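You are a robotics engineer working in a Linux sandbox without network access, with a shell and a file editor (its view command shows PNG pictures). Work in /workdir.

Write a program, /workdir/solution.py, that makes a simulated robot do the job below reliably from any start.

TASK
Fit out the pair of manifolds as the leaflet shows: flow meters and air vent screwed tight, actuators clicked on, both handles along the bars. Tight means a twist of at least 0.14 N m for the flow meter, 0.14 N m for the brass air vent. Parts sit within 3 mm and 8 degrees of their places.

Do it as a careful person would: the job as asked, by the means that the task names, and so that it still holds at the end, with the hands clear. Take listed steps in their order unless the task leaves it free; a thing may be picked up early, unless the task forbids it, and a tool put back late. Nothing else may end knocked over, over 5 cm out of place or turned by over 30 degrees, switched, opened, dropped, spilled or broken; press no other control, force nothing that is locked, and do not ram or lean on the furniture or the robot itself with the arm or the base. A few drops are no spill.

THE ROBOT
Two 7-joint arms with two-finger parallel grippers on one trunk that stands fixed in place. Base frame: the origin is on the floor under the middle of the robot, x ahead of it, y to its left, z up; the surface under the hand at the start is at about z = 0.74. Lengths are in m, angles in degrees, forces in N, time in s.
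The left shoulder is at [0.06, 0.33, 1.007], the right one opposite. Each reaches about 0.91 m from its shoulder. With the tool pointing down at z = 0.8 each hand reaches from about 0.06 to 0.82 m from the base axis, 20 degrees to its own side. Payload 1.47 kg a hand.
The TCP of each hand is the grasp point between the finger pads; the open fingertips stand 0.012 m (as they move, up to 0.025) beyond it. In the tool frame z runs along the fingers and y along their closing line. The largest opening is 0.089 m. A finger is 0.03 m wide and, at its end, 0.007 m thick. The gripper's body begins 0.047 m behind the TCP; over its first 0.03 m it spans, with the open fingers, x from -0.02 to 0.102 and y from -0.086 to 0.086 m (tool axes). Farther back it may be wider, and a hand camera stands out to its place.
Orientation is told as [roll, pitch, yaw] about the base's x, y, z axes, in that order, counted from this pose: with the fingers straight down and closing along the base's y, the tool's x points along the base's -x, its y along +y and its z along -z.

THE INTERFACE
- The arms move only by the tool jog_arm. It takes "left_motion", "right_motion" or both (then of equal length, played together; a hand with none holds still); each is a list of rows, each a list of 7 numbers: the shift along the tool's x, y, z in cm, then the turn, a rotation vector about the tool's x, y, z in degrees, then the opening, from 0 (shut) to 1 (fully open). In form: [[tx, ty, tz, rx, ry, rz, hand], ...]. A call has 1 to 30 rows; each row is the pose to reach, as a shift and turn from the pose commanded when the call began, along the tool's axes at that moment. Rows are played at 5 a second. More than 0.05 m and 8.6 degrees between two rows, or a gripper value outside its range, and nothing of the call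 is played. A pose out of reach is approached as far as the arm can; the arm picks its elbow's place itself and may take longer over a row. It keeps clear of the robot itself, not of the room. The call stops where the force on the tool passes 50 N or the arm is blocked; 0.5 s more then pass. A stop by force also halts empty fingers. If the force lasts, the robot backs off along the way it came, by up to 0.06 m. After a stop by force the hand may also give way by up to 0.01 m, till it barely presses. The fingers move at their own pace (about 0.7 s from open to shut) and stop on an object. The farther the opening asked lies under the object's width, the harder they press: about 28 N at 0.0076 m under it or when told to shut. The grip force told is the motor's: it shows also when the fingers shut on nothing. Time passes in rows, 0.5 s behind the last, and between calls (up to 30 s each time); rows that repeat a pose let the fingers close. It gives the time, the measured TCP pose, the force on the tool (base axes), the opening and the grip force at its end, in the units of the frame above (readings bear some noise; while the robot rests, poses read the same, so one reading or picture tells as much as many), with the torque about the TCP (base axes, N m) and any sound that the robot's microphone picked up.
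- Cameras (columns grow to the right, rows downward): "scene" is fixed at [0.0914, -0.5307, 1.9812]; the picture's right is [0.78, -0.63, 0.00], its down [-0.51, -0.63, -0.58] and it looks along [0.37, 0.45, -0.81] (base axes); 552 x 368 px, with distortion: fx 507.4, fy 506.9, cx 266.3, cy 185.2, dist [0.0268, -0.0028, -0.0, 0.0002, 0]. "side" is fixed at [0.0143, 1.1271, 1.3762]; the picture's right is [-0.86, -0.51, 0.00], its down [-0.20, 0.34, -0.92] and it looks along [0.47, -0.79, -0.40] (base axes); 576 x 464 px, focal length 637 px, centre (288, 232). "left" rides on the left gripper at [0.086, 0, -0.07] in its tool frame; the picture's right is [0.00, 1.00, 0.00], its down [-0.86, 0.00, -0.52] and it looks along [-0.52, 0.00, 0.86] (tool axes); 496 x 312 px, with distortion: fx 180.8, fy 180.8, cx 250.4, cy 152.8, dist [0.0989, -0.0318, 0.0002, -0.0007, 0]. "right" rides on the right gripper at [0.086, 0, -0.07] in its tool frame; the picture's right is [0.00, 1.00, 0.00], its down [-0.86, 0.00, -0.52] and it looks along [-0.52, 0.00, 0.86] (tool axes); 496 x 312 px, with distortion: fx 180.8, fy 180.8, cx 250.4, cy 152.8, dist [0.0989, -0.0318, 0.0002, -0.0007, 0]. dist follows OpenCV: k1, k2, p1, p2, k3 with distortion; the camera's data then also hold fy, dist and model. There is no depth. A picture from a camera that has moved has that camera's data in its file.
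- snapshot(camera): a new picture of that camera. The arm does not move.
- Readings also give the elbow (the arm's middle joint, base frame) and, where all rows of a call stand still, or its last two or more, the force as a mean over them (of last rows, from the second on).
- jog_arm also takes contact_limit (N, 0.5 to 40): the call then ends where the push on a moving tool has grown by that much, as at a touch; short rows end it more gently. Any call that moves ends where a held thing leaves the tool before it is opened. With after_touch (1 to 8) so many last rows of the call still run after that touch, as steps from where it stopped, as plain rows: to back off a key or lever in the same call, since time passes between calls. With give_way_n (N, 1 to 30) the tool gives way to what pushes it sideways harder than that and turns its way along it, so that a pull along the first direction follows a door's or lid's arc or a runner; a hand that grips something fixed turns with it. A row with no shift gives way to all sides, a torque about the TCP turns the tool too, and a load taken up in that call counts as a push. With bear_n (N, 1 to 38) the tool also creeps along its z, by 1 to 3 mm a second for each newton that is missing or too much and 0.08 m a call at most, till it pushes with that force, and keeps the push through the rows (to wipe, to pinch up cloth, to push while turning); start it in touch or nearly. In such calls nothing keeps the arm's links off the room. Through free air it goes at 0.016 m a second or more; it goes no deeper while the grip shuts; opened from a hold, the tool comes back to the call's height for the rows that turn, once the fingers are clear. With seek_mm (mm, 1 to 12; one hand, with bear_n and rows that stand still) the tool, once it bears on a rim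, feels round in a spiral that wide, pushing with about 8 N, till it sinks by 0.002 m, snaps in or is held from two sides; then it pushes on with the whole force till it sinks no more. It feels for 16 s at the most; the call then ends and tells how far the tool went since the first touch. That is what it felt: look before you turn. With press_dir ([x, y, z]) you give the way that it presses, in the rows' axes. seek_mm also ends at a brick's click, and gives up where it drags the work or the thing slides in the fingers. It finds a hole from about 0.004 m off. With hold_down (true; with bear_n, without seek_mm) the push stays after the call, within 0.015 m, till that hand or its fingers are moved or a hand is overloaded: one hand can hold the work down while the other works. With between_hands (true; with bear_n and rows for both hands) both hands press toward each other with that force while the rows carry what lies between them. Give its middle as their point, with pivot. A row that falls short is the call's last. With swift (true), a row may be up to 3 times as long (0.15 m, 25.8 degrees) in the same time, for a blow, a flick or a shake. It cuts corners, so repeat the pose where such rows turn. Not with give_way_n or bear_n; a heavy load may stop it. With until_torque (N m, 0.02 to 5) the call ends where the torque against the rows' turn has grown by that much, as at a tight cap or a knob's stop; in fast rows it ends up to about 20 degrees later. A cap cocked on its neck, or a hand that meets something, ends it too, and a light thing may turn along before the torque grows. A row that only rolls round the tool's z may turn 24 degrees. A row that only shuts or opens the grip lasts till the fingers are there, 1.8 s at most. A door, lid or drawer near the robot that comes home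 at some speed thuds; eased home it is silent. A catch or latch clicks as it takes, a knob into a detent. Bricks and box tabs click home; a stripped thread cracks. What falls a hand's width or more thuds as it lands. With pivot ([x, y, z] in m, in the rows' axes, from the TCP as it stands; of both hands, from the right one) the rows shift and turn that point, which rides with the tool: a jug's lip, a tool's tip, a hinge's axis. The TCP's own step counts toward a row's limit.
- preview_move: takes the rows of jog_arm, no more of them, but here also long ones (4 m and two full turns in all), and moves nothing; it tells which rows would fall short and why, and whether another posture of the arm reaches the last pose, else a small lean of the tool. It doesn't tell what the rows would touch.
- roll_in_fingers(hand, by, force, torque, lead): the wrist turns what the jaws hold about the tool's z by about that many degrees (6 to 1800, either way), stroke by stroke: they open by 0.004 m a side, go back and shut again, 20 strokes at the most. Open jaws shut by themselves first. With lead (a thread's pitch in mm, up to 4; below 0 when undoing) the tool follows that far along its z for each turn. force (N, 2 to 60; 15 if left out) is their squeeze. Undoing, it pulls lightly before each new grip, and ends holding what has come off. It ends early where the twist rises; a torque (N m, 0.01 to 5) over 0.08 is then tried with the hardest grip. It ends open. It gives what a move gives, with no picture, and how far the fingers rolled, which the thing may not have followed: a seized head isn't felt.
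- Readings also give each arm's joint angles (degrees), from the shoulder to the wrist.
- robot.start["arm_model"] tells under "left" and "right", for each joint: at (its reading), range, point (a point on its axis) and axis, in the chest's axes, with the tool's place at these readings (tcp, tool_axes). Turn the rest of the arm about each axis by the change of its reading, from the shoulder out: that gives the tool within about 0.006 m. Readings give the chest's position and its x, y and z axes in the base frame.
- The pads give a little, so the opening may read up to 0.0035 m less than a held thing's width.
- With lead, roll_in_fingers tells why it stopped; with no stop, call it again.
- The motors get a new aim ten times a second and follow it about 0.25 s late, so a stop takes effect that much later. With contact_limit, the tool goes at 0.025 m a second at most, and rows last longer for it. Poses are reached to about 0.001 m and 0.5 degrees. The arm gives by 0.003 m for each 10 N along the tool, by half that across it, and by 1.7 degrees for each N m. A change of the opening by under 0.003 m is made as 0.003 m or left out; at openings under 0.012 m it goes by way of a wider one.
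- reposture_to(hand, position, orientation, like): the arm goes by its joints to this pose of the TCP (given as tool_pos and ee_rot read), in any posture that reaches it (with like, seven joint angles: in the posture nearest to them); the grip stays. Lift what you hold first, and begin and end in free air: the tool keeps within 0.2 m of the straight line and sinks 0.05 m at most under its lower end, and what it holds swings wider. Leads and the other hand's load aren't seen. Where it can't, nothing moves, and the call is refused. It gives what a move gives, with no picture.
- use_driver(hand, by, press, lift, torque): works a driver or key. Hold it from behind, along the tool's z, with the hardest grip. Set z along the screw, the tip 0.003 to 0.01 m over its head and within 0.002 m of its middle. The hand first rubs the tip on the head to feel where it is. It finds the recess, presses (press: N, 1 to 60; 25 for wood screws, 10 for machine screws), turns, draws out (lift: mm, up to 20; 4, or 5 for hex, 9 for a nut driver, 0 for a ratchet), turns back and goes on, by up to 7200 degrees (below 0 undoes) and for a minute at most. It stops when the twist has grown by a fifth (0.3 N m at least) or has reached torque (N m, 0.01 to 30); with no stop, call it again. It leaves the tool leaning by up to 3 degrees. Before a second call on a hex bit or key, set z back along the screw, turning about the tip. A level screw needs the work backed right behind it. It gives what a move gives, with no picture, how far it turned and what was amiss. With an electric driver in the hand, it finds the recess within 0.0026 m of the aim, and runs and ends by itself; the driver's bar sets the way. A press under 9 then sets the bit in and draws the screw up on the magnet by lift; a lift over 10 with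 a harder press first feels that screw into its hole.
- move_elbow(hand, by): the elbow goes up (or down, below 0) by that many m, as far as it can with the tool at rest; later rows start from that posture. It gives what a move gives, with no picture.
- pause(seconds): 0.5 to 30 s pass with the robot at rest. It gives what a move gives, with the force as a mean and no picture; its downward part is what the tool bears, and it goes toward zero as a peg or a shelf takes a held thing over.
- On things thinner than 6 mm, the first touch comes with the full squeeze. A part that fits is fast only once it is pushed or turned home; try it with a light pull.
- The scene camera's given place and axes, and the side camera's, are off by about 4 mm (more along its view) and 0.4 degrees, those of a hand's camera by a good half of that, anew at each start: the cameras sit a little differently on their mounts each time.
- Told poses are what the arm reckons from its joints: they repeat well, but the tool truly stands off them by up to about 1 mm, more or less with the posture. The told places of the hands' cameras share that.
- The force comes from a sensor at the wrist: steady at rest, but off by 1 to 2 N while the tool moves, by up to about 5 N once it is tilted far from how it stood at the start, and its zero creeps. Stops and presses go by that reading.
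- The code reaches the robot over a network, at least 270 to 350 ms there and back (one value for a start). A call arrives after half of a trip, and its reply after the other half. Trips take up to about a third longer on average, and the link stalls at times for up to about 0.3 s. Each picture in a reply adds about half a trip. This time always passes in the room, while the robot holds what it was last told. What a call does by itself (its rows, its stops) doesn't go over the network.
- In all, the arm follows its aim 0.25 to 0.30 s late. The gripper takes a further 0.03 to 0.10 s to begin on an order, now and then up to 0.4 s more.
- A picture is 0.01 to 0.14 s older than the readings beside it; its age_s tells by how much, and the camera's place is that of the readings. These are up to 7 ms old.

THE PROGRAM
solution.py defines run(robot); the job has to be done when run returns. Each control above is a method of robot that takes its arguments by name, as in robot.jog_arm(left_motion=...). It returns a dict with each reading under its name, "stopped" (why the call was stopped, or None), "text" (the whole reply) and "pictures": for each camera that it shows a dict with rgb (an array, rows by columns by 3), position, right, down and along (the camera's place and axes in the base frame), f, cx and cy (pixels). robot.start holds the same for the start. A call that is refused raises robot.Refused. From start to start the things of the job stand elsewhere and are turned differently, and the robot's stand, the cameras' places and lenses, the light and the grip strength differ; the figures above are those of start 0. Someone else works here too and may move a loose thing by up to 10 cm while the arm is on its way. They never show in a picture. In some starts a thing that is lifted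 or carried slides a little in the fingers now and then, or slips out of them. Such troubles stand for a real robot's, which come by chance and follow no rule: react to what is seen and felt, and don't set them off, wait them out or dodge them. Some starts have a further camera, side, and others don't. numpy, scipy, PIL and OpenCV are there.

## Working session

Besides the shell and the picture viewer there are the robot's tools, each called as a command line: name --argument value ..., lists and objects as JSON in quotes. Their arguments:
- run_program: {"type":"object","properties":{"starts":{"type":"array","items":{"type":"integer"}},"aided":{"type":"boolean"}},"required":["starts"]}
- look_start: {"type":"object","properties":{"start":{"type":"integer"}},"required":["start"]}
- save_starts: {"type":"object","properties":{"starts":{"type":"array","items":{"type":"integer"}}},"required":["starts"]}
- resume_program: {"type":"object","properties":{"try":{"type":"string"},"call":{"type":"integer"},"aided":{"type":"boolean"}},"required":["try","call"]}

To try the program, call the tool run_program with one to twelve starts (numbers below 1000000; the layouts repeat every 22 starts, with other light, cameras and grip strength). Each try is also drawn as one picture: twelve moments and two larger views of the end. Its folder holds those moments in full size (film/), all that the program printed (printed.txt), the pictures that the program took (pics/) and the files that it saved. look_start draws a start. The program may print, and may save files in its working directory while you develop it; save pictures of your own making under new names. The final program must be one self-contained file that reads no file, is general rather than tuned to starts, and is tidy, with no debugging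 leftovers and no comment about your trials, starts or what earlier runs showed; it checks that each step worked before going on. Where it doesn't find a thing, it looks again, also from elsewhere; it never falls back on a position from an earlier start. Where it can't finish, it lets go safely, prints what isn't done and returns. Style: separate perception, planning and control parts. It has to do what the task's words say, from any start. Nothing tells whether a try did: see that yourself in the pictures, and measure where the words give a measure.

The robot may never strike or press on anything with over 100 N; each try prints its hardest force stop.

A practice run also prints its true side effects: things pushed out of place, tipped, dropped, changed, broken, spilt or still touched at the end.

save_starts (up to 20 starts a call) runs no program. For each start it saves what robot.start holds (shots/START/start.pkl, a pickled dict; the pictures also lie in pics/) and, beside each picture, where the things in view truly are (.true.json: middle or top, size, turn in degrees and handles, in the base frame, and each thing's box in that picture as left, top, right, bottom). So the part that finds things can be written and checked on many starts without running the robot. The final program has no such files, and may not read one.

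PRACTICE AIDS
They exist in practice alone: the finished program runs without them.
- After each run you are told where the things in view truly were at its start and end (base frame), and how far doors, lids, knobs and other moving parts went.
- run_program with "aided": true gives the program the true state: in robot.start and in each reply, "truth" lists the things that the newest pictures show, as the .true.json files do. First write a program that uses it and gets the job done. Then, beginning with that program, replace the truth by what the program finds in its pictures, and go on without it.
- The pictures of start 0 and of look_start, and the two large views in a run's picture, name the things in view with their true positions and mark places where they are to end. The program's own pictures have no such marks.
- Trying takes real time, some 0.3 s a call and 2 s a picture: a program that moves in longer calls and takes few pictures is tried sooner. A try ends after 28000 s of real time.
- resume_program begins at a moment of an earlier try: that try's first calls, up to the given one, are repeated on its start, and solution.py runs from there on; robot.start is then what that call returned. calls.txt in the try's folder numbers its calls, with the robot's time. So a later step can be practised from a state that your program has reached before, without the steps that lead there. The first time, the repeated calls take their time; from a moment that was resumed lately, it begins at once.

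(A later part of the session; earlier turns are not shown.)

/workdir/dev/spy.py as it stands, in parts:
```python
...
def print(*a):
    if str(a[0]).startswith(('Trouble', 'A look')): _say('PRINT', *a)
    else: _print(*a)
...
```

View /workdir/v/a.png

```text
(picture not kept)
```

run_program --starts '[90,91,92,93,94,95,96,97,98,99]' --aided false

```text
start 90: the program ran to its end; ended at 1627 s after 758 calls; force stops 0; side effects: none; picture: runs/035_start90/film.png
truly, at the start (base frame, m): red lock ring middle [0.736, 0.305, 0.747], turned -116.0 degrees; red lock ring middle [0.73, 0.36, 0.747], turned -90.0 degrees; red lock ring middle [0.905, 0.272, 0.747], turned -107.0 degrees; red lock ring middle [0.812, 0.276, 0.747], turned -94.0 degrees; red thermometer middle [0.683, -0.334, 0.764], turned -84.0 degrees; red butterfly handle middle [0.703, 0.479, 0.752], turned -7.0 degrees; blue thermometer middle [0.676, -0.264, 0.764], turned -84.0 degrees; blue butterfly handle middle [0.785, 0.418, 0.752], turned 18.0 degrees; flow meter middle [0.542, -0.277, 0.785], turned -84.0 degrees; valve actuator middle [0.548, 0.307, 0.766], turned -75.0 degrees; flow meter middle [0.607, -0.271, 0.785], turned -69.0 degrees; valve actuator middle [0.477, 0.293, 0.766], turned -56.0 degrees; flow meter middle [0.549, -0.347, 0.785], turned -54.0 degrees; valve actuator middle [0.663, 0.262, 0.766], turned -83.0 degrees; flow meter middle [0.614, -0.34, 0.785], turned -39.0 degrees; valve actuator middle [0.67, 0.363, 0.766], turned -67.0 degrees
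truly, at the end (base frame, m): red lock ring middle [0.705, -0.065, 0.863], turned -146.0 degrees; red lock ring middle [0.704, -0.005, 0.863], turned -121.0 degrees; red lock ring middle [0.705, 0.115, 0.863], turned -137.0 degrees; red lock ring middle [0.705, 0.056, 0.863], turned -109.0 degrees; red thermometer middle [0.705, -0.125, 0.848], turned -90.0 degrees; red butterfly handle middle [0.705, 0.185, 0.86], turned -90.0 degrees; blue thermometer middle [0.605, -0.125, 0.823], turned -89.0 degrees; blue butterfly handle middle [0.605, 0.185, 0.835], turned -90.0 degrees; flow meter middle [0.705, 0.055, 0.87], turned 150.0 degrees; valve actuator middle [0.605, -0.065, 0.849], turned -107.0 degrees; flow meter middle [0.705, 0.115, 0.87], turned 167.0 degrees; valve actuator middle [0.605, 0.055, 0.849], turned -120.0 degrees; flow meter middle [0.705, -0.065, 0.87], turned 180.0 degrees; valve actuator middle [0.605, 0.115, 0.849], turned -53.0 degrees; flow meter middle [0.705, -0.005, 0.87], turned 180.0 degrees; valve actuator middle [0.605, -0.005, 0.849], turned -127.0 degrees
Trouble: the lock ring 1 does not sit right
Trouble: the red handle slipped out of the fingers
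All parts are fitted.

start 91: the program ran to its end; ended at 1481 s after 695 calls; force stops 0; side effects: none; picture: runs/035_start91/film.png
truly, at the start (base frame, m): red lock ring middle [0.702, 0.297, 0.747], turned -68.0 degrees; red lock ring middle [0.727, 0.387, 0.747], turned -93.0 degrees; red lock ring middle [0.807, 0.293, 0.747], turned -73.0 degrees; red lock ring middle [0.882, 0.276, 0.747], turned -88.0 degrees; red thermometer middle [0.665, -0.321, 0.764], turned -88.0 degrees; red butterfly handle middle [0.537, 0.385, 0.752], turned -41.0 degrees; blue thermometer middle [0.663, -0.251, 0.764], turned -88.0 degrees; blue butterfly handle middle [0.675, 0.475, 0.752], turned -3.0 degrees; flow meter middle [0.528, -0.255, 0.785], turned -88.0 degrees; valve actuator middle [0.527, 0.228, 0.766], turned -89.0 degrees; flow meter middle [0.593, -0.253, 0.785], turned -73.0 degrees; valve actuator middle [0.543, 0.297, 0.766], turned -79.0 degrees; flow meter middle [0.53, -0.325, 0.785], turned -58.0 degrees; valve actuator middle [0.629, 0.29, 0.766], turned -104.0 degrees; flow meter middle [0.595, -0.323, 0.785], turned -43.0 degrees; valve actuator middle [0.646, 0.374, 0.766], turned -82.0 degrees
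truly, at the end (base frame, m): red lock ring middle [0.705, -0.005, 0.863], turned -83.0 degrees; red lock ring middle [0.705, -0.065, 0.863], turned -123.0 degrees; red lock ring middle [0.705, 0.056, 0.863], turned -88.0 degrees; red lock ring middle [0.705, 0.116, 0.863], turned -103.0 degrees; red thermometer middle [0.705, -0.125, 0.848], turned -89.0 degrees; red butterfly handle middle [0.705, 0.185, 0.86], turned -90.0 degrees; blue thermometer middle [0.605, -0.125, 0.823], turned -91.0 degrees; blue butterfly handle middle [0.605, 0.185, 0.835], turned -90.0 degrees; flow meter middle [0.705, 0.115, 0.87], turned 155.0 degrees; valve actuator middle [0.605, -0.065, 0.849], turned -104.0 degrees; flow meter middle [0.705, -0.065, 0.87], turned 150.0 degrees; valve actuator middle [0.605, -0.005, 0.849], turned -139.0 degrees; flow meter middle [0.705, -0.005, 0.87], turned 165.0 degrees; valve actuator middle [0.605, 0.055, 0.849], turned -164.0 degrees; flow meter middle [0.705, 0.055, 0.87], turned -165.0 degrees; valve actuator middle [0.605, 0.115, 0.849], turned -142.0 degrees
All parts are fitted.

start 92: the program ran to its end; ended at 1550 s after 719 calls; force stops 0; side effects: none; picture: runs/035_start92/film.png
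truly, at the start (base frame, m): red lock ring middle [0.73, 0.256, 0.747], turned -119.0 degrees; red lock ring middle [0.732, 0.321, 0.747], turned -98.0 degrees; red lock ring middle [0.838, 0.282, 0.747], turned -72.0 degrees; red lock ring middle [0.753, 0.382, 0.747], turned -71.0 degrees; red thermometer middle [0.622, -0.368, 0.764], turned -107.0 degrees; red butterfly handle middle [0.637, 0.424, 0.752], turned 6.0 degrees; blue thermometer middle [0.643, -0.301, 0.764], turned -107.0 degrees; blue butterfly handle middle [0.76, 0.434, 0.752], turned -12.0 degrees; flow meter middle [0.514, -0.261, 0.785], turned -107.0 degrees; valve actuator middle [0.523, 0.325, 0.766], turned -97.0 degrees; flow meter middle [0.576, -0.28, 0.785], turned -92.0 degrees; valve actuator middle [0.555, 0.4, 0.766], turned -72.0 degrees; flow meter middle [0.493, -0.328, 0.785], turned -77.0 degrees; valve actuator middle [0.591, 0.281, 0.766], turned -76.0 degrees; flow meter middle [0.555, -0.347, 0.785], turned -62.0 degrees; valve actuator middle [0.662, 0.346, 0.766], turned -95.0 degrees
truly, at the end (base frame, m): red lock ring middle [0.705, 0.055, 0.863], turned -29.0 degrees; red lock ring middle [0.705, -0.064, 0.863], turned -122.0 degrees; red lock ring middle [0.705, 0.116, 0.863], turned -87.0 degrees; red lock ring middle [0.705, -0.005, 0.863], turned -70.0 degrees; red thermometer middle [0.706, -0.125, 0.848], turned -84.0 degrees; red butterfly handle middle [0.705, 0.185, 0.86], turned -90.0 degrees; blue thermometer middle [0.605, -0.125, 0.823], turned -89.0 degrees; blue butterfly handle middle [0.605, 0.186, 0.835], turned -90.0 degrees; flow meter middle [0.705, 0.115, 0.87], turned 125.0 degrees; valve actuator middle [0.605, -0.065, 0.849],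 turned -127.0 degrees; flow meter middle [0.705, -0.005, 0.87], turned 121.0 degrees; valve actuator middle [0.605, 0.055, 0.849], turned -147.0 degrees; flow meter middle [0.705, -0.065, 0.87], turned 150.0 degrees; valve actuator middle [0.605, 0.115, 0.849], turned -152.0 degrees; flow meter middle [0.705, 0.055, 0.87], turned -180.0 degrees; valve actuator middle [0.605, -0.005, 0.849], turned -155.0 degrees
Trouble: the actuator slipped out of the fingers
All parts are fitted.

start 93: the program ran to its end; ended at 1575 s after 718 calls; force stops 0; side effects: none; picture: runs/035_start93/film.png
truly, at the start (base frame, m): red lock ring middle [0.724, 0.214, 0.747], turned -58.0 degrees; red lock ring middle [0.678, 0.458, 0.747], turned -127.0 degrees; red lock ring middle [0.71, 0.326, 0.747], turned -63.0 degrees; red lock ring middle [0.735, 0.427, 0.747], turned -89.0 degrees; red thermometer middle [0.674, -0.312, 0.764], turned -96.0 degrees; red butterfly handle middle [0.563, 0.521, 0.752], turned -15.0 degrees; blue thermometer middle [0.682, -0.243, 0.764], turned -96.0 degrees; blue butterfly handle middle [0.808, 0.445, 0.752], turned -29.0 degrees; flow meter middle [0.548, -0.228, 0.785], turned -96.0 degrees; valve actuator middle [0.479, 0.321, 0.766], turned -95.0 degrees; flow meter middle [0.612, -0.235, 0.785], turned -81.0 degrees; valve actuator middle [0.512, 0.442, 0.766], turned -73.0 degrees; flow meter middle [0.54, -0.297, 0.785], turned -66.0 degrees; valve actuator middle [0.573, 0.353, 0.766], turned -111.0 degrees; flow meter middle [0.604, -0.304, 0.785], turned -51.0 degrees; valve actuator middle [0.605, 0.421, 0.766], turned -85.0 degrees
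truly, at the end (base frame, m): red lock ring middle [0.654, 0.165, 0.863], turned 92.0 degrees; red lock ring middle [0.655, -0.015, 0.863], turned -172.0 degrees; red lock ring middle [0.655, 0.105, 0.863], turned -49.0 degrees; red lock ring middle [0.654, 0.046, 0.863], turned -134.0 degrees; red thermometer middle [0.655, -0.074, 0.848], turned -90.0 degrees; red butterfly handle middle [0.655, 0.235, 0.86], turned -90.0 degrees; blue thermometer middle [0.555, -0.074, 0.823], turned -91.0 degrees; blue butterfly handle middle [0.555, 0.236, 0.835], turned -90.0 degrees; flow meter middle [0.655, 0.165, 0.87], turned 138.0 degrees; valve actuator middle [0.555, 0.045, 0.849], turned -155.0 degrees; flow meter middle [0.655, 0.105, 0.87], turned 156.0 degrees; valve actuator middle [0.555, -0.015, 0.849], turned -117.0 degrees; flow meter middle [0.655, 0.045, 0.87], turned 165.0 degrees; valve actuator middle [0.555, 0.105, 0.849], turned -171.0 degrees; flow meter middle [0.655, -0.015, 0.87], turned 167.0 degrees; valve actuator middle [0.555, 0.165, 0.849], turned -160.0 degrees
Trouble: the lock ring is not between the fingers
All parts are fitted.

start 94: the program ran to its end; ended at 1502 s after 700 calls; force stops 0; side effects: none; picture: runs/035_start94/film.png
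truly, at the start (base frame, m): red lock ring middle [0.686, 0.28, 0.747], turned -116.0 degrees; red lock ring middle [0.603, 0.301, 0.747], turned -77.0 degrees; red lock ring middle [0.734, 0.363, 0.747], turned -55.0 degrees; red lock ring middle [0.898, 0.332, 0.747], turned -117.0 degrees; red thermometer middle [0.638, -0.359, 0.764], turned -61.0 degrees; red butterfly handle middle [0.518, 0.353, 0.752], turned -7.0 degrees; blue thermometer middle [0.603, -0.298, 0.764], turned -61.0 degrees; blue butterfly handle middle [0.712, 0.455, 0.752], turned 7.0 degrees; flow meter middle [0.486, -0.364, 0.785], turned -61.0 degrees; valve actuator middle [0.538, 0.298, 0.766], turned -83.0 degrees; flow meter middle [0.542, -0.332, 0.785], turned -46.0 degrees; valve actuator middle [0.46, 0.28, 0.766], turned -85.0 degrees; flow meter middle [0.52, -0.425, 0.785], turned -31.0 degrees; valve actuator middle [0.777, 0.172, 0.766], turned -91.0 degrees; flow meter middle [0.577, -0.393, 0.785], turned -16.0 degrees; valve actuator middle [0.594, 0.376, 0.766], turned -82.0 degrees
truly, at the end (base frame, m): red lock ring middle [0.705, -0.006, 0.863], turned -131.0 degrees; red lock ring middle [0.704, 0.055, 0.863], turned -122.0 degrees; red lock ring middle [0.704, -0.065, 0.863], turned -85.0 degrees; red lock ring middle [0.705, 0.114, 0.863], turned -178.0 degrees; red thermometer middle [0.705, -0.125, 0.848], turned -88.0 degrees; red butterfly handle middle [0.705, 0.185, 0.86], turned -89.0 degrees; blue thermometer middle [0.605, -0.125, 0.823], turned -88.0 degrees; blue butterfly handle middle [0.605, 0.185, 0.835], turned -90.0 degrees; flow meter middle [0.705, -0.065, 0.87], turned 166.0 degrees; valve actuator middle [0.605, -0.065, 0.849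], turned -113.0 degrees; flow meter middle [0.705, 0.115, 0.87], turned -162.0 degrees; valve actuator middle [0.605, 0.055, 0.849], turned -145.0 degrees; flow meter middle [0.705, 0.055, 0.87], turned -135.0 degrees; valve actuator middle [0.605, 0.115, 0.849], turned 30.0 degrees; flow meter middle [0.705, -0.005, 0.87], turned -150.0 degrees; valve actuator middle [0.605, -0.005, 0.849], turned -142.0 degrees
All parts are fitted.

start 95: the program ran to its end; ended at 1911 s after 879 calls; force stops 0; side effects: none; picture: runs/035_start95/film.png
truly, at the start (base frame, m): red lock ring middle [0.708, 0.254, 0.747], turned -103.0 degrees; red lock ring middle [0.642, 0.409, 0.747], turned -106.0 degrees; red lock ring middle [0.872, 0.286, 0.747], turned -115.0 degrees; red lock ring middle [0.745, 0.33, 0.747], turned -108.0 degrees; red thermometer middle [0.76, -0.346, 0.764], turned -81.0 degrees; red butterfly handle middle [0.667, 0.33, 0.752], turned -8.0 degrees; blue thermometer middle [0.75, -0.276, 0.764], turned -81.0 degrees; blue butterfly handle middle [0.859, 0.382, 0.752], turned 20.0 degrees; flow meter middle [0.616, -0.297, 0.785], turned -81.0 degrees; valve actuator middle [0.505, 0.183, 0.766], turned -66.0 degrees; flow meter middle [0.68, -0.287, 0.785], turned -66.0 degrees; valve actuator middle [0.526, 0.259, 0.766], turned -99.0 degrees; flow meter middle [0.627, -0.366, 0.785], turned -51.0 degrees; valve actuator middle [0.773, 0.232, 0.766], turned -89.0 degrees; flow meter middle [0.691, -0.356, 0.785], turned -36.0 degrees; valve actuator middle [0.523, 0.323, 0.766], turned -104.0 degrees
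truly, at the end (base frame, m): red lock ring middle [0.705, 0.055, 0.863], turned -59.0 degrees; red lock ring middle [0.704, -0.005, 0.863], turned -152.0 degrees; red lock ring middle [0.705, 0.116, 0.863], turned -130.0 degrees; red lock ring middle [0.704, -0.064, 0.863], turned -154.0 degrees; red thermometer middle [0.705, -0.125, 0.848], turned -89.0 degrees; red butterfly handle middle [0.705, 0.186, 0.86], turned -90.0 degrees; blue thermometer middle [0.605, -0.125, 0.823], turned -90.0 degrees; blue butterfly handle middle [0.605, 0.186, 0.835], turned -91.0 degrees; flow meter middle [0.705, -0.065, 0.87], turned 88.0 degrees; valve actuator middle [0.605, -0.065, 0.849], turned -82.0 degrees; flow meter middle [0.705, -0.005, 0.87], turned 150.0 degrees; valve actuator middle [0.605, -0.005, 0.849], turned -115.0 degrees; flow meter middle [0.705, 0.055, 0.87], turned -165.0 degrees; valve actuator middle [0.605, 0.115, 0.849], turned -165.0 degrees; flow meter middle [0.705, 0.115, 0.87], turned -147.0 degrees; valve actuator middle [0.605, 0.055, 0.849], turned 82.0 degrees
Trouble: the actuator is not seen where it was held
All parts are fitted.

start 96: the program ran to its end; ended at 1483 s after 709 calls; force stops 0; side effects: none; picture: runs/035_start96/film.png
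truly, at the start (base frame, m): red lock ring middle [0.686, 0.282, 0.747], turned -87.0 degrees; red lock ring middle [0.64, 0.348, 0.747], turned -76.0 degrees; red lock ring middle [0.733, 0.357, 0.747], turned -104.0 degrees; red lock ring middle [0.819, 0.289, 0.747], turned -98.0 degrees; red thermometer middle [0.643, -0.389, 0.764], turned -87.0 degrees; red butterfly handle middle [0.657, 0.473, 0.752], turned 14.0 degrees; blue thermometer middle [0.64, -0.319, 0.764], turned -87.0 degrees; blue butterfly handle middle [0.613, 0.409, 0.752], turned 34.0 degrees; flow meter middle [0.505, -0.325, 0.785], turned -87.0 degrees; valve actuator middle [0.51, 0.196, 0.766], turned -92.0 degrees; flow meter middle [0.57, -0.322, 0.785], turned -72.0 degrees; valve actuator middle [0.506, 0.34, 0.766], turned -62.0 degrees; flow meter middle [0.508, -0.395, 0.785], turned -57.0 degrees; valve actuator middle [0.782, 0.212, 0.766], turned -101.0 degrees; flow meter middle [0.573, -0.392, 0.785], turned -42.0 degrees; valve actuator middle [0.578, 0.292, 0.766], turned -71.0 degrees
truly, at the end (base frame, m): red lock ring middle [0.706, 0.055, 0.863], turned -87.0 degrees; red lock ring middle [0.705, -0.064, 0.863], turned -121.0 degrees; red lock ring middle [0.705, -0.005, 0.863], turned -133.0 degrees; red lock ring middle [0.706, 0.115, 0.863], turned -84.0 degrees; red thermometer middle [0.705, -0.125, 0.848], turned -89.0 degrees; red butterfly handle middle [0.705, 0.185, 0.86], turned -90.0 degrees; blue thermometer middle [0.605, -0.125, 0.823], turned -91.0 degrees; blue butterfly handle middle [0.605, 0.185, 0.835], turned -90.0 degrees; flow meter middle [0.705, -0.005, 0.87], turned 135.0 degrees; valve actuator middle [0.605, -0.005, 0.849],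 turned -137.0 degrees; flow meter middle [0.705, 0.055, 0.87], turned 165.0 degrees; valve actuator middle [0.605, -0.065, 0.849], turned -92.0 degrees; flow meter middle [0.705, -0.065, 0.87], turned 180.0 degrees; valve actuator middle [0.605, 0.115, 0.849], turned -162.0 degrees; flow meter middle [0.705, 0.115, 0.87], turned 154.0 degrees; valve actuator middle [0.605, 0.055, 0.849], turned -132.0 degrees
All parts are fitted.

start 97: the program ran to its end; ended at 1760 s after 804 calls; force stops 0; side effects: none; picture: runs/035_start97/film.png
truly, at the start (base frame, m): red lock ring middle [0.73, 0.28, 0.747], turned -116.0 degrees; red lock ring middle [0.67, 0.263, 0.747], turned -89.0 degrees; red lock ring middle [0.89, 0.282, 0.747], turned -86.0 degrees; red lock ring middle [0.883, 0.343, 0.747], turned -104.0 degrees; red thermometer middle [0.701, -0.347, 0.764], turned -63.0 degrees; red butterfly handle middle [0.655, 0.439, 0.752], turned 27.0 degrees; blue thermometer middle [0.67, -0.284, 0.764], turned -63.0 degrees; blue butterfly handle middle [0.844, 0.418, 0.752], turned 23.0 degrees; flow meter middle [0.549, -0.345, 0.785], turned -63.0 degrees; valve actuator middle [0.499, 0.314, 0.766], turned -96.0 degrees; flow meter middle [0.607, -0.316, 0.785], turned -48.0 degrees; valve actuator middle [0.564, 0.348, 0.766], turned -87.0 degrees; flow meter middle [0.581, -0.407, 0.785], turned -33.0 degrees; valve actuator middle [0.773, 0.185, 0.766], turned -65.0 degrees; flow meter middle [0.639, -0.378, 0.785], turned -18.0 degrees; valve actuator middle [0.572, 0.255, 0.766], turned -75.0 degrees
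truly, at the end (base frame, m): red lock ring middle [0.706, -0.064, 0.863], turned -101.0 degrees; red lock ring middle [0.705, -0.005, 0.863], turned -30.0 degrees; red lock ring middle [0.705, 0.115, 0.863], turned -101.0 degrees; red lock ring middle [0.705, 0.056, 0.863], turned -164.0 degrees; red thermometer middle [0.705, -0.125, 0.848], turned -88.0 degrees; red butterfly handle middle [0.705, 0.185, 0.86], turned -90.0 degrees; blue thermometer middle [0.605, -0.125, 0.823], turned -90.0 degrees; blue butterfly handle middle [0.605, 0.185, 0.835], turned -90.0 degrees; flow meter middle [0.705, 0.055, 0.87], turned -179.0 degrees; valve actuator middle [0.605, -0.065, 0.849], turned -127.0 degrees; flow meter middle [0.705, -0.005, 0.87], turned 180.0 degrees; valve actuator middle [0.605, -0.005, 0.849], turned -149.0 degrees; flow meter middle [0.705, -0.065, 0.87], turned -168.0 degrees; valve actuator middle [0.605, 0.055, 0.849], turned -123.0 degrees; flow meter middle [0.705, 0.115, 0.87], turned -172.0 degrees; valve actuator middle [0.168, 0.084, 0.067], turned -159.0 degrees
Trouble: the actuator slipped out of the fingers
Trouble: the actuator slipped out of the fingers
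Trouble: there is no way to take the actuator
Trouble: there is no way to take the actuator
Not done: actuator 1

start 98: the program ran to its end; ended at 1449 s after 691 calls; force stops 0; side effects: none; picture: runs/035_start98/film.png
truly, at the start (base frame, m): red lock ring middle [0.715, 0.275, 0.747], turned -115.0 degrees; red lock ring middle [0.633, 0.417, 0.747], turned -80.0 degrees; red lock ring middle [0.828, 0.301, 0.747], turned -127.0 degrees; red lock ring middle [0.726, 0.397, 0.747], turned -118.0 degrees; red thermometer middle [0.759, -0.363, 0.764], turned -70.0 degrees; red butterfly handle middle [0.624, 0.483, 0.752], turned -15.0 degrees; blue thermometer middle [0.735, -0.297, 0.764], turned -70.0 degrees; blue butterfly handle middle [0.858, 0.426, 0.752], turned -11.0 degrees; flow meter middle [0.608, -0.343, 0.785], turned -70.0 degrees; valve actuator middle [0.556, 0.291, 0.766], turned -81.0 degrees; flow meter middle [0.669, -0.321, 0.785], turned -55.0 degrees; valve actuator middle [0.57, 0.399, 0.766], turned -92.0 degrees; flow meter middle [0.632, -0.409, 0.785], turned -40.0 degrees; valve actuator middle [0.627, 0.282, 0.766], turned -72.0 degrees; flow meter middle [0.693, -0.387, 0.785], turned -25.0 degrees; valve actuator middle [0.636, 0.348, 0.766], turned -96.0 degrees
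truly, at the end (base frame, m): red lock ring middle [0.705, -0.004, 0.863], turned -69.0 degrees; red lock ring middle [0.705, 0.055, 0.863], turned -154.0 degrees; red lock ring middle [0.705, 0.115, 0.863], turned -156.0 degrees; red lock ring middle [0.705, -0.065, 0.863], turned -148.0 degrees; red thermometer middle [0.705, -0.125, 0.848], turned -88.0 degrees; red butterfly handle middle [0.705, 0.185, 0.86], turned -89.0 degrees; blue thermometer middle [0.606, -0.125, 0.823], turned -91.0 degrees; blue butterfly handle middle [0.605, 0.185, 0.835], turned -90.0 degrees; flow meter middle [0.705, -0.065, 0.87], turned 151.0 degrees; valve actuator middle [0.605, -0.065, 0.849], turned -111.0 degrees; flow meter middle [0.705, 0.055, 0.87], turned -179.0 degrees; valve actuator middle [0.605, -0.005, 0.849], turned -166.0 degrees; flow meter middle [0.705, 0.115, 0.87], turned -148.0 degrees; valve actuator middle [0.605, 0.115, 0.849], turned -132.0 degrees; flow meter middle [0.705, -0.005, 0.87], turned -149.0 degrees; valve actuator middle [0.605, 0.055, 0.849], turned 174.0 degrees
All parts are fitted.

start 99: the program ran to its end; ended at 1464 s after 699 calls; force stops 0; side effects: none; picture: runs/035_start99/film.png
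truly, at the start (base frame, m): red lock ring middle [0.736, 0.251, 0.747], turned -61.0 degrees; red lock ring middle [0.741, 0.337, 0.747], turned -99.0 degrees; red lock ring middle [0.878, 0.285, 0.747], turned -108.0 degrees; red lock ring middle [0.807, 0.368, 0.747], turned -105.0 degrees; red thermometer middle [0.61, -0.367, 0.764], turned -119.0 degrees; red butterfly handle middle [0.657, 0.421, 0.752], turned 13.0 degrees; blue thermometer middle [0.644, -0.306, 0.764], turned -119.0 degrees; blue butterfly handle middle [0.747, 0.47, 0.752], turned -20.0 degrees; flow meter middle [0.526, -0.24, 0.785], turned -119.0 degrees; valve actuator middle [0.589, 0.29, 0.766], turned -61.0 degrees; flow meter middle [0.583, -0.272, 0.785], turned -104.0 degrees; valve actuator middle [0.535, 0.389, 0.766], turned -113.0 degrees; flow meter middle [0.492, -0.301, 0.785], turned -89.0 degrees; valve actuator middle [0.667, 0.257, 0.766], turned -83.0 degrees; flow meter middle [0.549, -0.333, 0.785], turned -74.0 degrees; valve actuator middle [0.656, 0.334, 0.766], turned -80.0 degrees
truly, at the end (base frame, m): red lock ring middle [0.705, 0.054, 0.863], turned 29.0 degrees; red lock ring middle [0.705, -0.065, 0.863], turned -143.0 degrees; red lock ring middle [0.704, 0.115, 0.863], turned -136.0 degrees; red lock ring middle [0.705, -0.005, 0.863], turned -141.0 degrees; red thermometer middle [0.705, -0.125, 0.848], turned -90.0 degrees; red butterfly handle middle [0.705, 0.185, 0.86], turned -90.0 degrees; blue thermometer middle [0.605, -0.125, 0.823], turned -88.0 degrees; blue butterfly handle middle [0.605, 0.185, 0.835], turned -90.0 degrees; flow meter middle [0.705, 0.115, 0.87], turned 109.0 degrees; valve actuator middle [0.605, -0.005, 0.849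], turned -122.0 degrees; flow meter middle [0.705, -0.005, 0.87], turned 123.0 degrees; valve actuator middle [0.605, 0.055, 0.849], turned -173.0 degrees; flow meter middle [0.705, -0.065, 0.87], turned 135.0 degrees; valve actuator middle [0.605, 0.115, 0.849], turned -52.0 degrees; flow meter middle [0.705, 0.055, 0.87], turned 165.0 degrees; valve actuator middle [0.605, -0.065, 0.849], turned -110.0 degrees
All parts are fitted.
```

```bash
cd /workdir && export OMP_NUM_THREADS=1; cmp solution.py runs/035_start97/solution.py && echo same; sed -i 's/sum()>70/sum()>30/' dev/ventmeasure.py; python dev/ventmeasure.py 035 90:0.655,0.025 91:0.655,0.025 92:0.655,0.025 93:0.605,0.075 94:0.655,0.025 95:0.655,0.025 96:0.655,0.025 97:0.655,0.025 98:0.655,0.025 99:0.655,0.025; ls runs/035_start97/pics | grep png | tail -75 | tr '\n' ' '; cp -r dev/src dev/src_bak35; cp solution.py dev/solution_035.py
```

```text
same
90 screwings 5 views 6 last 749 of 819 fit 0.56 offset mm [-0.2 -0.7 -0.2] tilt 0.8
91 screwings 5 views 5 last 707 of 753 fit 0.55 offset mm [ 0.5 -0.2 -0.1] tilt 0.7
92 screwings 5 views 9 last 732 of 779 fit 0.67 offset mm [-0.1 -0.2 -0.1] tilt 0.2
93 screwings 5 views 11 last 735 of 779 fit 0.61 offset mm [-0.5 -0.2  0.1] tilt 0.3
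94 screwings 5 views 7 last 716 of 759 fit 0.72 offset mm [0.8 0.  0. ] tilt 0.7
95 screwings 5 views 8 last 895 of 943 fit 0.68 offset mm [1.3 0.5 0.3] tilt 0.1
96 screwings 5 views 9 last 721 of 770 fit 0.58 offset mm [0.  0.5 0.4] tilt 0.5
97 screwings 5 views 14 last 822 of 868 fit 0.62 offset mm [-0.3  0.5 -0. ] tilt 0.8
98 screwings 5 views 6 last 706 of 750 fit 0.75 offset mm [-0.8 -0.2 -0.4] tilt 0.5
99 screwings 5 views 8 last 714 of 756 fit 0.64 offset mm [-0.1  0.3  0.5] tilt 0.4
570_left.png 586_left.png 589_left.png 592_left.png 598_left.png 603_left.png 618_left.png 622_left.png 625_left.png 633_left.png 635_left.png 637_left.png 642_left.png 646_left.png 648_left.png 650_left.png 652_left.png 654_left.png 656_left.png 659_left.png 664_right.png 668_right.png 671_right.png 675_left.png 677_left.png 679_left.png 682_left.png 686_left.png 689_left.png 693_right.png 695_right.png 697_right.png 699_right.png 701_right.png 704_right.png 708_left.png 710_left.png 712_left.png 714_left.png 719_left.png 722_left.png 725_left.png 732_left.png 734_left.png 736_left.png 738_left.png 742_left.png 746_left.png 749_left.png 757_left.png 763_left.png 777_left.png 779_left.png 783_right.png 786_right.png 789_right.png 794_right.png 799_right.png 803_right.png 807_right.png 810_right.png 817_right.png 822_right.png 827_left.png 830_left.png 833_left.png 838_left.png 841_left.png 846_left.png 850_left.png 853_left.png 856_left.png 861_left.png 864_left.png 868_left.png 
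```

View /workdir/runs/035_start97/film.png

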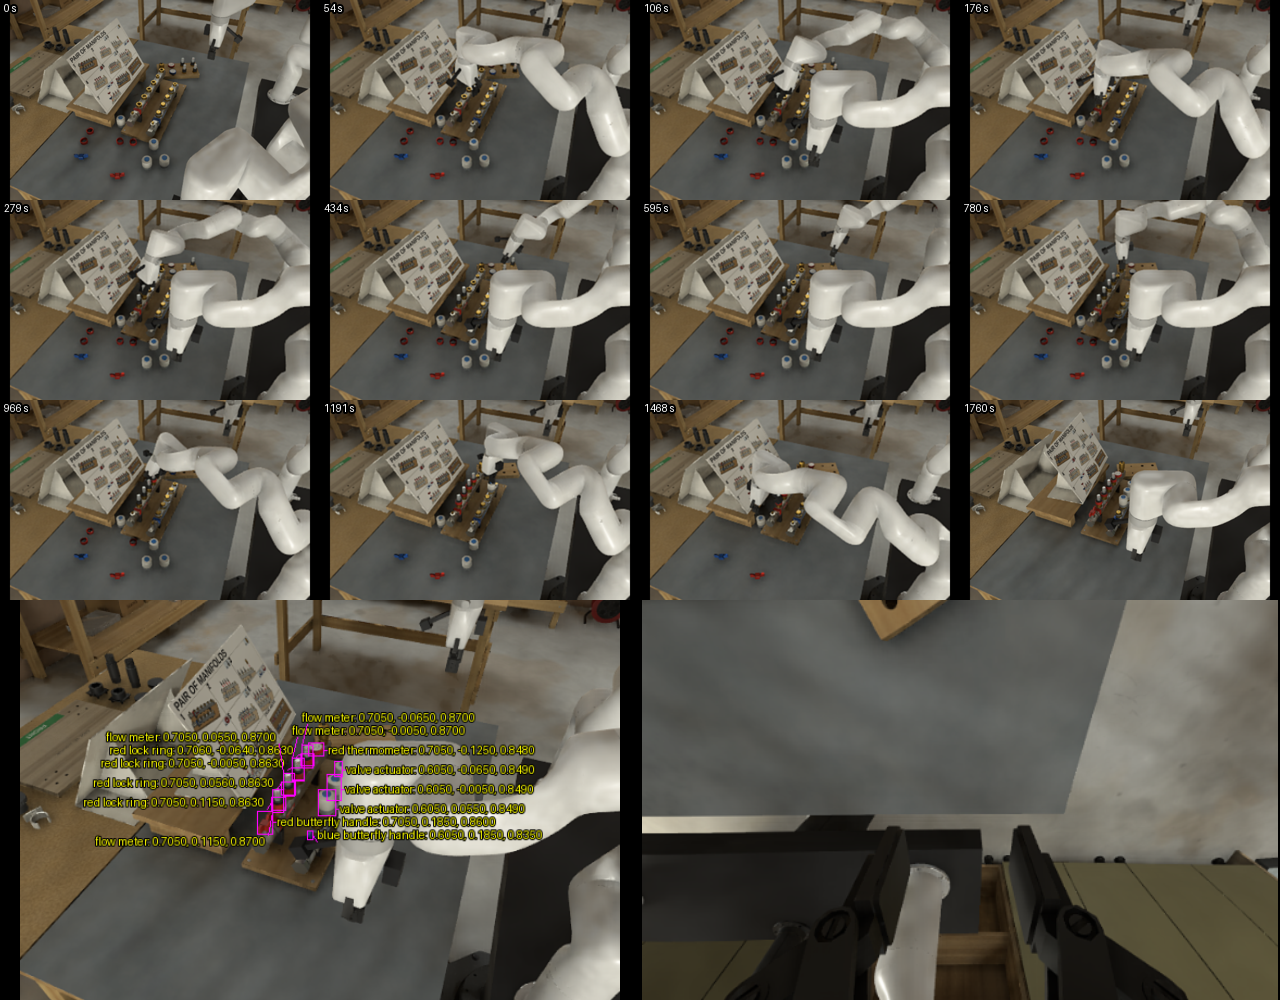

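```bash
cd /workdir && python - <<'E'
import cv2,numpy as np,glob
d='runs/035_start97/'
ims=[]
for n in '618_left 622_left 625_left 633_left 635_left 637_left 642_left 646_left 648_left 650_left 652_left 654_left 656_left 659_left 664_right 668_right 671_right 675_left 677_left 679_left'.split():
    im=cv2.imread(d+'pics/'+n+'.png'); im=(255*(im/255)**0.7).astype(np.uint8); cv2.putText(im,n,(3,16),0,0.6,(255,255,0),2); ims.append(im)
cv2.imwrite('v/a.png',np.vstack([np.hstack(ims[i:i+4]) for i in range(0,20,4)]))
ims=[]
for n in '682_left 686_left 689_left 693_right 695_right 697_right 699_right 701_right 704_right 708_left 710_left 712_left 714_left 719_left 722_left 725_left 732_left 734_left 736_left 738_left 742_left 746_left 749_left 757_left'.split():
    im=cv2.imread(d+'pics/'+n+'.png'); im=(255*(im/255)**0.7).astype(np.uint8); cv2.putText(im,n,(3,16),0,0.6,(255,255,0),2); ims.append(im)
cv2.imwrite('v/b.png',np.vstack([np.hstack(ims[i:i+4]) for i in range(0,24,4)]))
fs=sorted(glob.glob(d+'film/*.png')); print(fs)
ims=[(255*(cv2.imread(f)/255)**0.7).astype(np.uint8) for f in (fs[0],fs[9],fs[10],fs[11])]
cv2.imwrite('v/c.png',np.vstack([np.hstack(ims[:2]),np.hstack(ims[2:])]))
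E
awk '$1>=555 && $1<=720 {printf "%s %s %s | ", $1,$2,$4; if (++k%7==0) print ""}' runs/035_start97/calls.txt
```

```text
['runs/035_start97/film/00_0s.png', 'runs/035_start97/film/01_54s.png', 'runs/035_start97/film/02_106s.png', 'runs/035_start97/film/03_176s.png', 'runs/035_start97/film/04_279s.png', 'runs/035_start97/film/05_434s.png', 'runs/035_start97/film/06_595s.png', 'runs/035_start97/film/07_780s.png', 'runs/035_start97/film/08_966s.png', 'runs/035_start97/film/09_1191s.png', 'runs/035_start97/film/10_1468s.png', 'runs/035_start97/film/11_1760s.png']
555 1247.9 jog_arm | 556 1249.4 jog_arm | 557 1251.8 jog_arm | 558 1253.3 jog_arm | 559 1253.7 snapshot | 560 1255.8 jog_arm | 561 1259.6 jog_arm | 
562 1259.9 snapshot | 563 1261.2 jog_arm | 564 1263.0 jog_arm | 565 1263.3 snapshot | 566 1265.6 jog_arm | 567 1266.9 jog_arm | 568 1268.3 jog_arm | 
569 1269.3 jog_arm | 570 1271.0 jog_arm | 571 1273.6 jog_arm | 572 1275.3 jog_arm | 573 1275.7 snapshot | 574 1279.6 jog_arm | 575 1280.0 snapshot | 
576 1283.6 jog_arm | 577 1283.9 snapshot | 578 1285.3 jog_arm | 579 1287.6 jog_arm | 580 1289.6 jog_arm | 581 1290.9 jog_arm | 582 1291.2 snapshot | 
583 1296.6 jog_arm | 584 1300.8 jog_arm | 585 1302.1 jog_arm | 586 1302.5 snapshot | 587 1306.2 jog_arm | 588 1306.5 snapshot | 589 1310.0 jog_arm | 
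590 1310.3 snapshot | 591 1314.6 jog_arm | 592 1314.9 snapshot | 593 1318.8 jog_arm | 594 1319.2 snapshot | 595 1321.6 jog_arm | 596 1321.9 snapshot | 
597 1325.4 jog_arm | 598 1325.7 snapshot | 599 1330.2 jog_arm | 600 1332.4 reposture_to | 601 1336.1 jog_arm | 602 1338.4 jog_arm | 603 1338.7 snapshot | 
604 1340.8 jog_arm | 605 1344.9 jog_arm | 606 1346.0 jog_arm | 607 1346.3 snapshot | 608 1348.8 jog_arm | 609 1350.9 jog_arm | 610 1351.2 snapshot | 
611 1357.7 jog_arm | 612 1359.2 reposture_to | 613 1363.2 jog_arm | 614 1363.6 snapshot | 615 1367.8 jog_arm | 616 1368.2 snapshot | 617 1372.6 jog_arm | 
618 1373.0 snapshot | 619 1379.1 jog_arm | 620 1381.5 jog_arm | 621 1381.8 snapshot | 622 1383.2 jog_arm | 623 1387.4 jog_arm | 624 1388.6 jog_arm | 
625 1389.0 snapshot | 626 1392.6 jog_arm | 627 1393.0 snapshot | 628 1399.8 jog_arm | 629 1401.3 reposture_to | 630 1404.5 jog_arm | 631 1404.8 snapshot | 
632 1408.3 jog_arm | 633 1408.6 snapshot | 634 1412.1 jog_arm | 635 1412.4 snapshot | 636 1421.3 jog_arm | 637 1421.7 snapshot | 638 1425.2 jog_arm | 
639 1425.6 snapshot | 640 1427.9 jog_arm | 641 1430.0 jog_arm | 642 1430.3 snapshot | 643 1437.2 jog_arm | 644 1438.8 reposture_to | 645 1442.3 jog_arm | 
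646 1442.8 snapshot | 647 1448.0 jog_arm | 648 1448.3 snapshot | 649 1451.9 jog_arm | 650 1452.2 snapshot | 651 1455.7 jog_arm | 652 1456.0 snapshot | 
653 1465.7 jog_arm | 654 1467.7 jog_arm | 655 1468.9 jog_arm | 656 1469.2 snapshot | 657 1471.8 jog_arm | 658 1475.5 jog_arm | 659 1475.9 snapshot | 
660 1477.2 jog_arm | 661 1479.0 jog_arm | 662 1479.4 snapshot | 663 1481.6 jog_arm | 664 1483.2 jog_arm | 665 1484.7 jog_arm | 666 1486.0 jog_arm | 
667 1492.0 jog_arm | 668 1493.6 jog_arm | 669 1494.0 snapshot | 670 1498.7 jog_arm | 671 1499.1 snapshot | 672 1502.6 jog_arm | 673 1503.0 snapshot | 
674 1506.7 jog_arm | 675 1507.0 snapshot | 676 1513.5 jog_arm | 677 1516.3 jog_arm | 678 1517.5 jog_arm | 679 1517.9 snapshot | 680 1520.7 jog_arm | 
681 1522.1 jog_arm | 682 1524.7 jog_arm | 683 1525.0 snapshot | 684 1526.3 jog_arm | 685 1528.1 jog_arm | 686 1528.5 snapshot | 687 1531.4 jog_arm | 
688 1532.6 jog_arm | 689 1534.0 jog_arm | 690 1535.9 jog_arm | 691 1537.9 jog_arm | 692 1538.9 jog_arm | 693 1540.0 jog_arm | 694 1540.3 snapshot | 
695 1542.3 jog_arm | 696 1547.0 jog_arm | 697 1548.3 jog_arm | 698 1550.0 jog_arm | 699 1550.3 snapshot | 700 1553.3 jog_arm | 701 1554.3 jog_arm | 
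702 1557.2 jog_arm | 703 1558.3 jog_arm | 704 1559.4 jog_arm | 705 1560.7 jog_arm | 706 1561.8 jog_arm | 707 1563.2 jog_arm | 708 1564.8 jog_arm | 
709 1566.6 jog_arm | 710 1569.4 jog_arm | 711 1570.8 jog_arm | 712 1572.4 jog_arm | 713 1572.9 snapshot | 714 1578.0 jog_arm | 715 1578.4 snapshot | 
716 1583.8 jog_arm | 717 1586.6 reposture_to | 718 1589.5 jog_arm | 719 1589.8 snapshot | 720 1592.4 jog_arm | 
```

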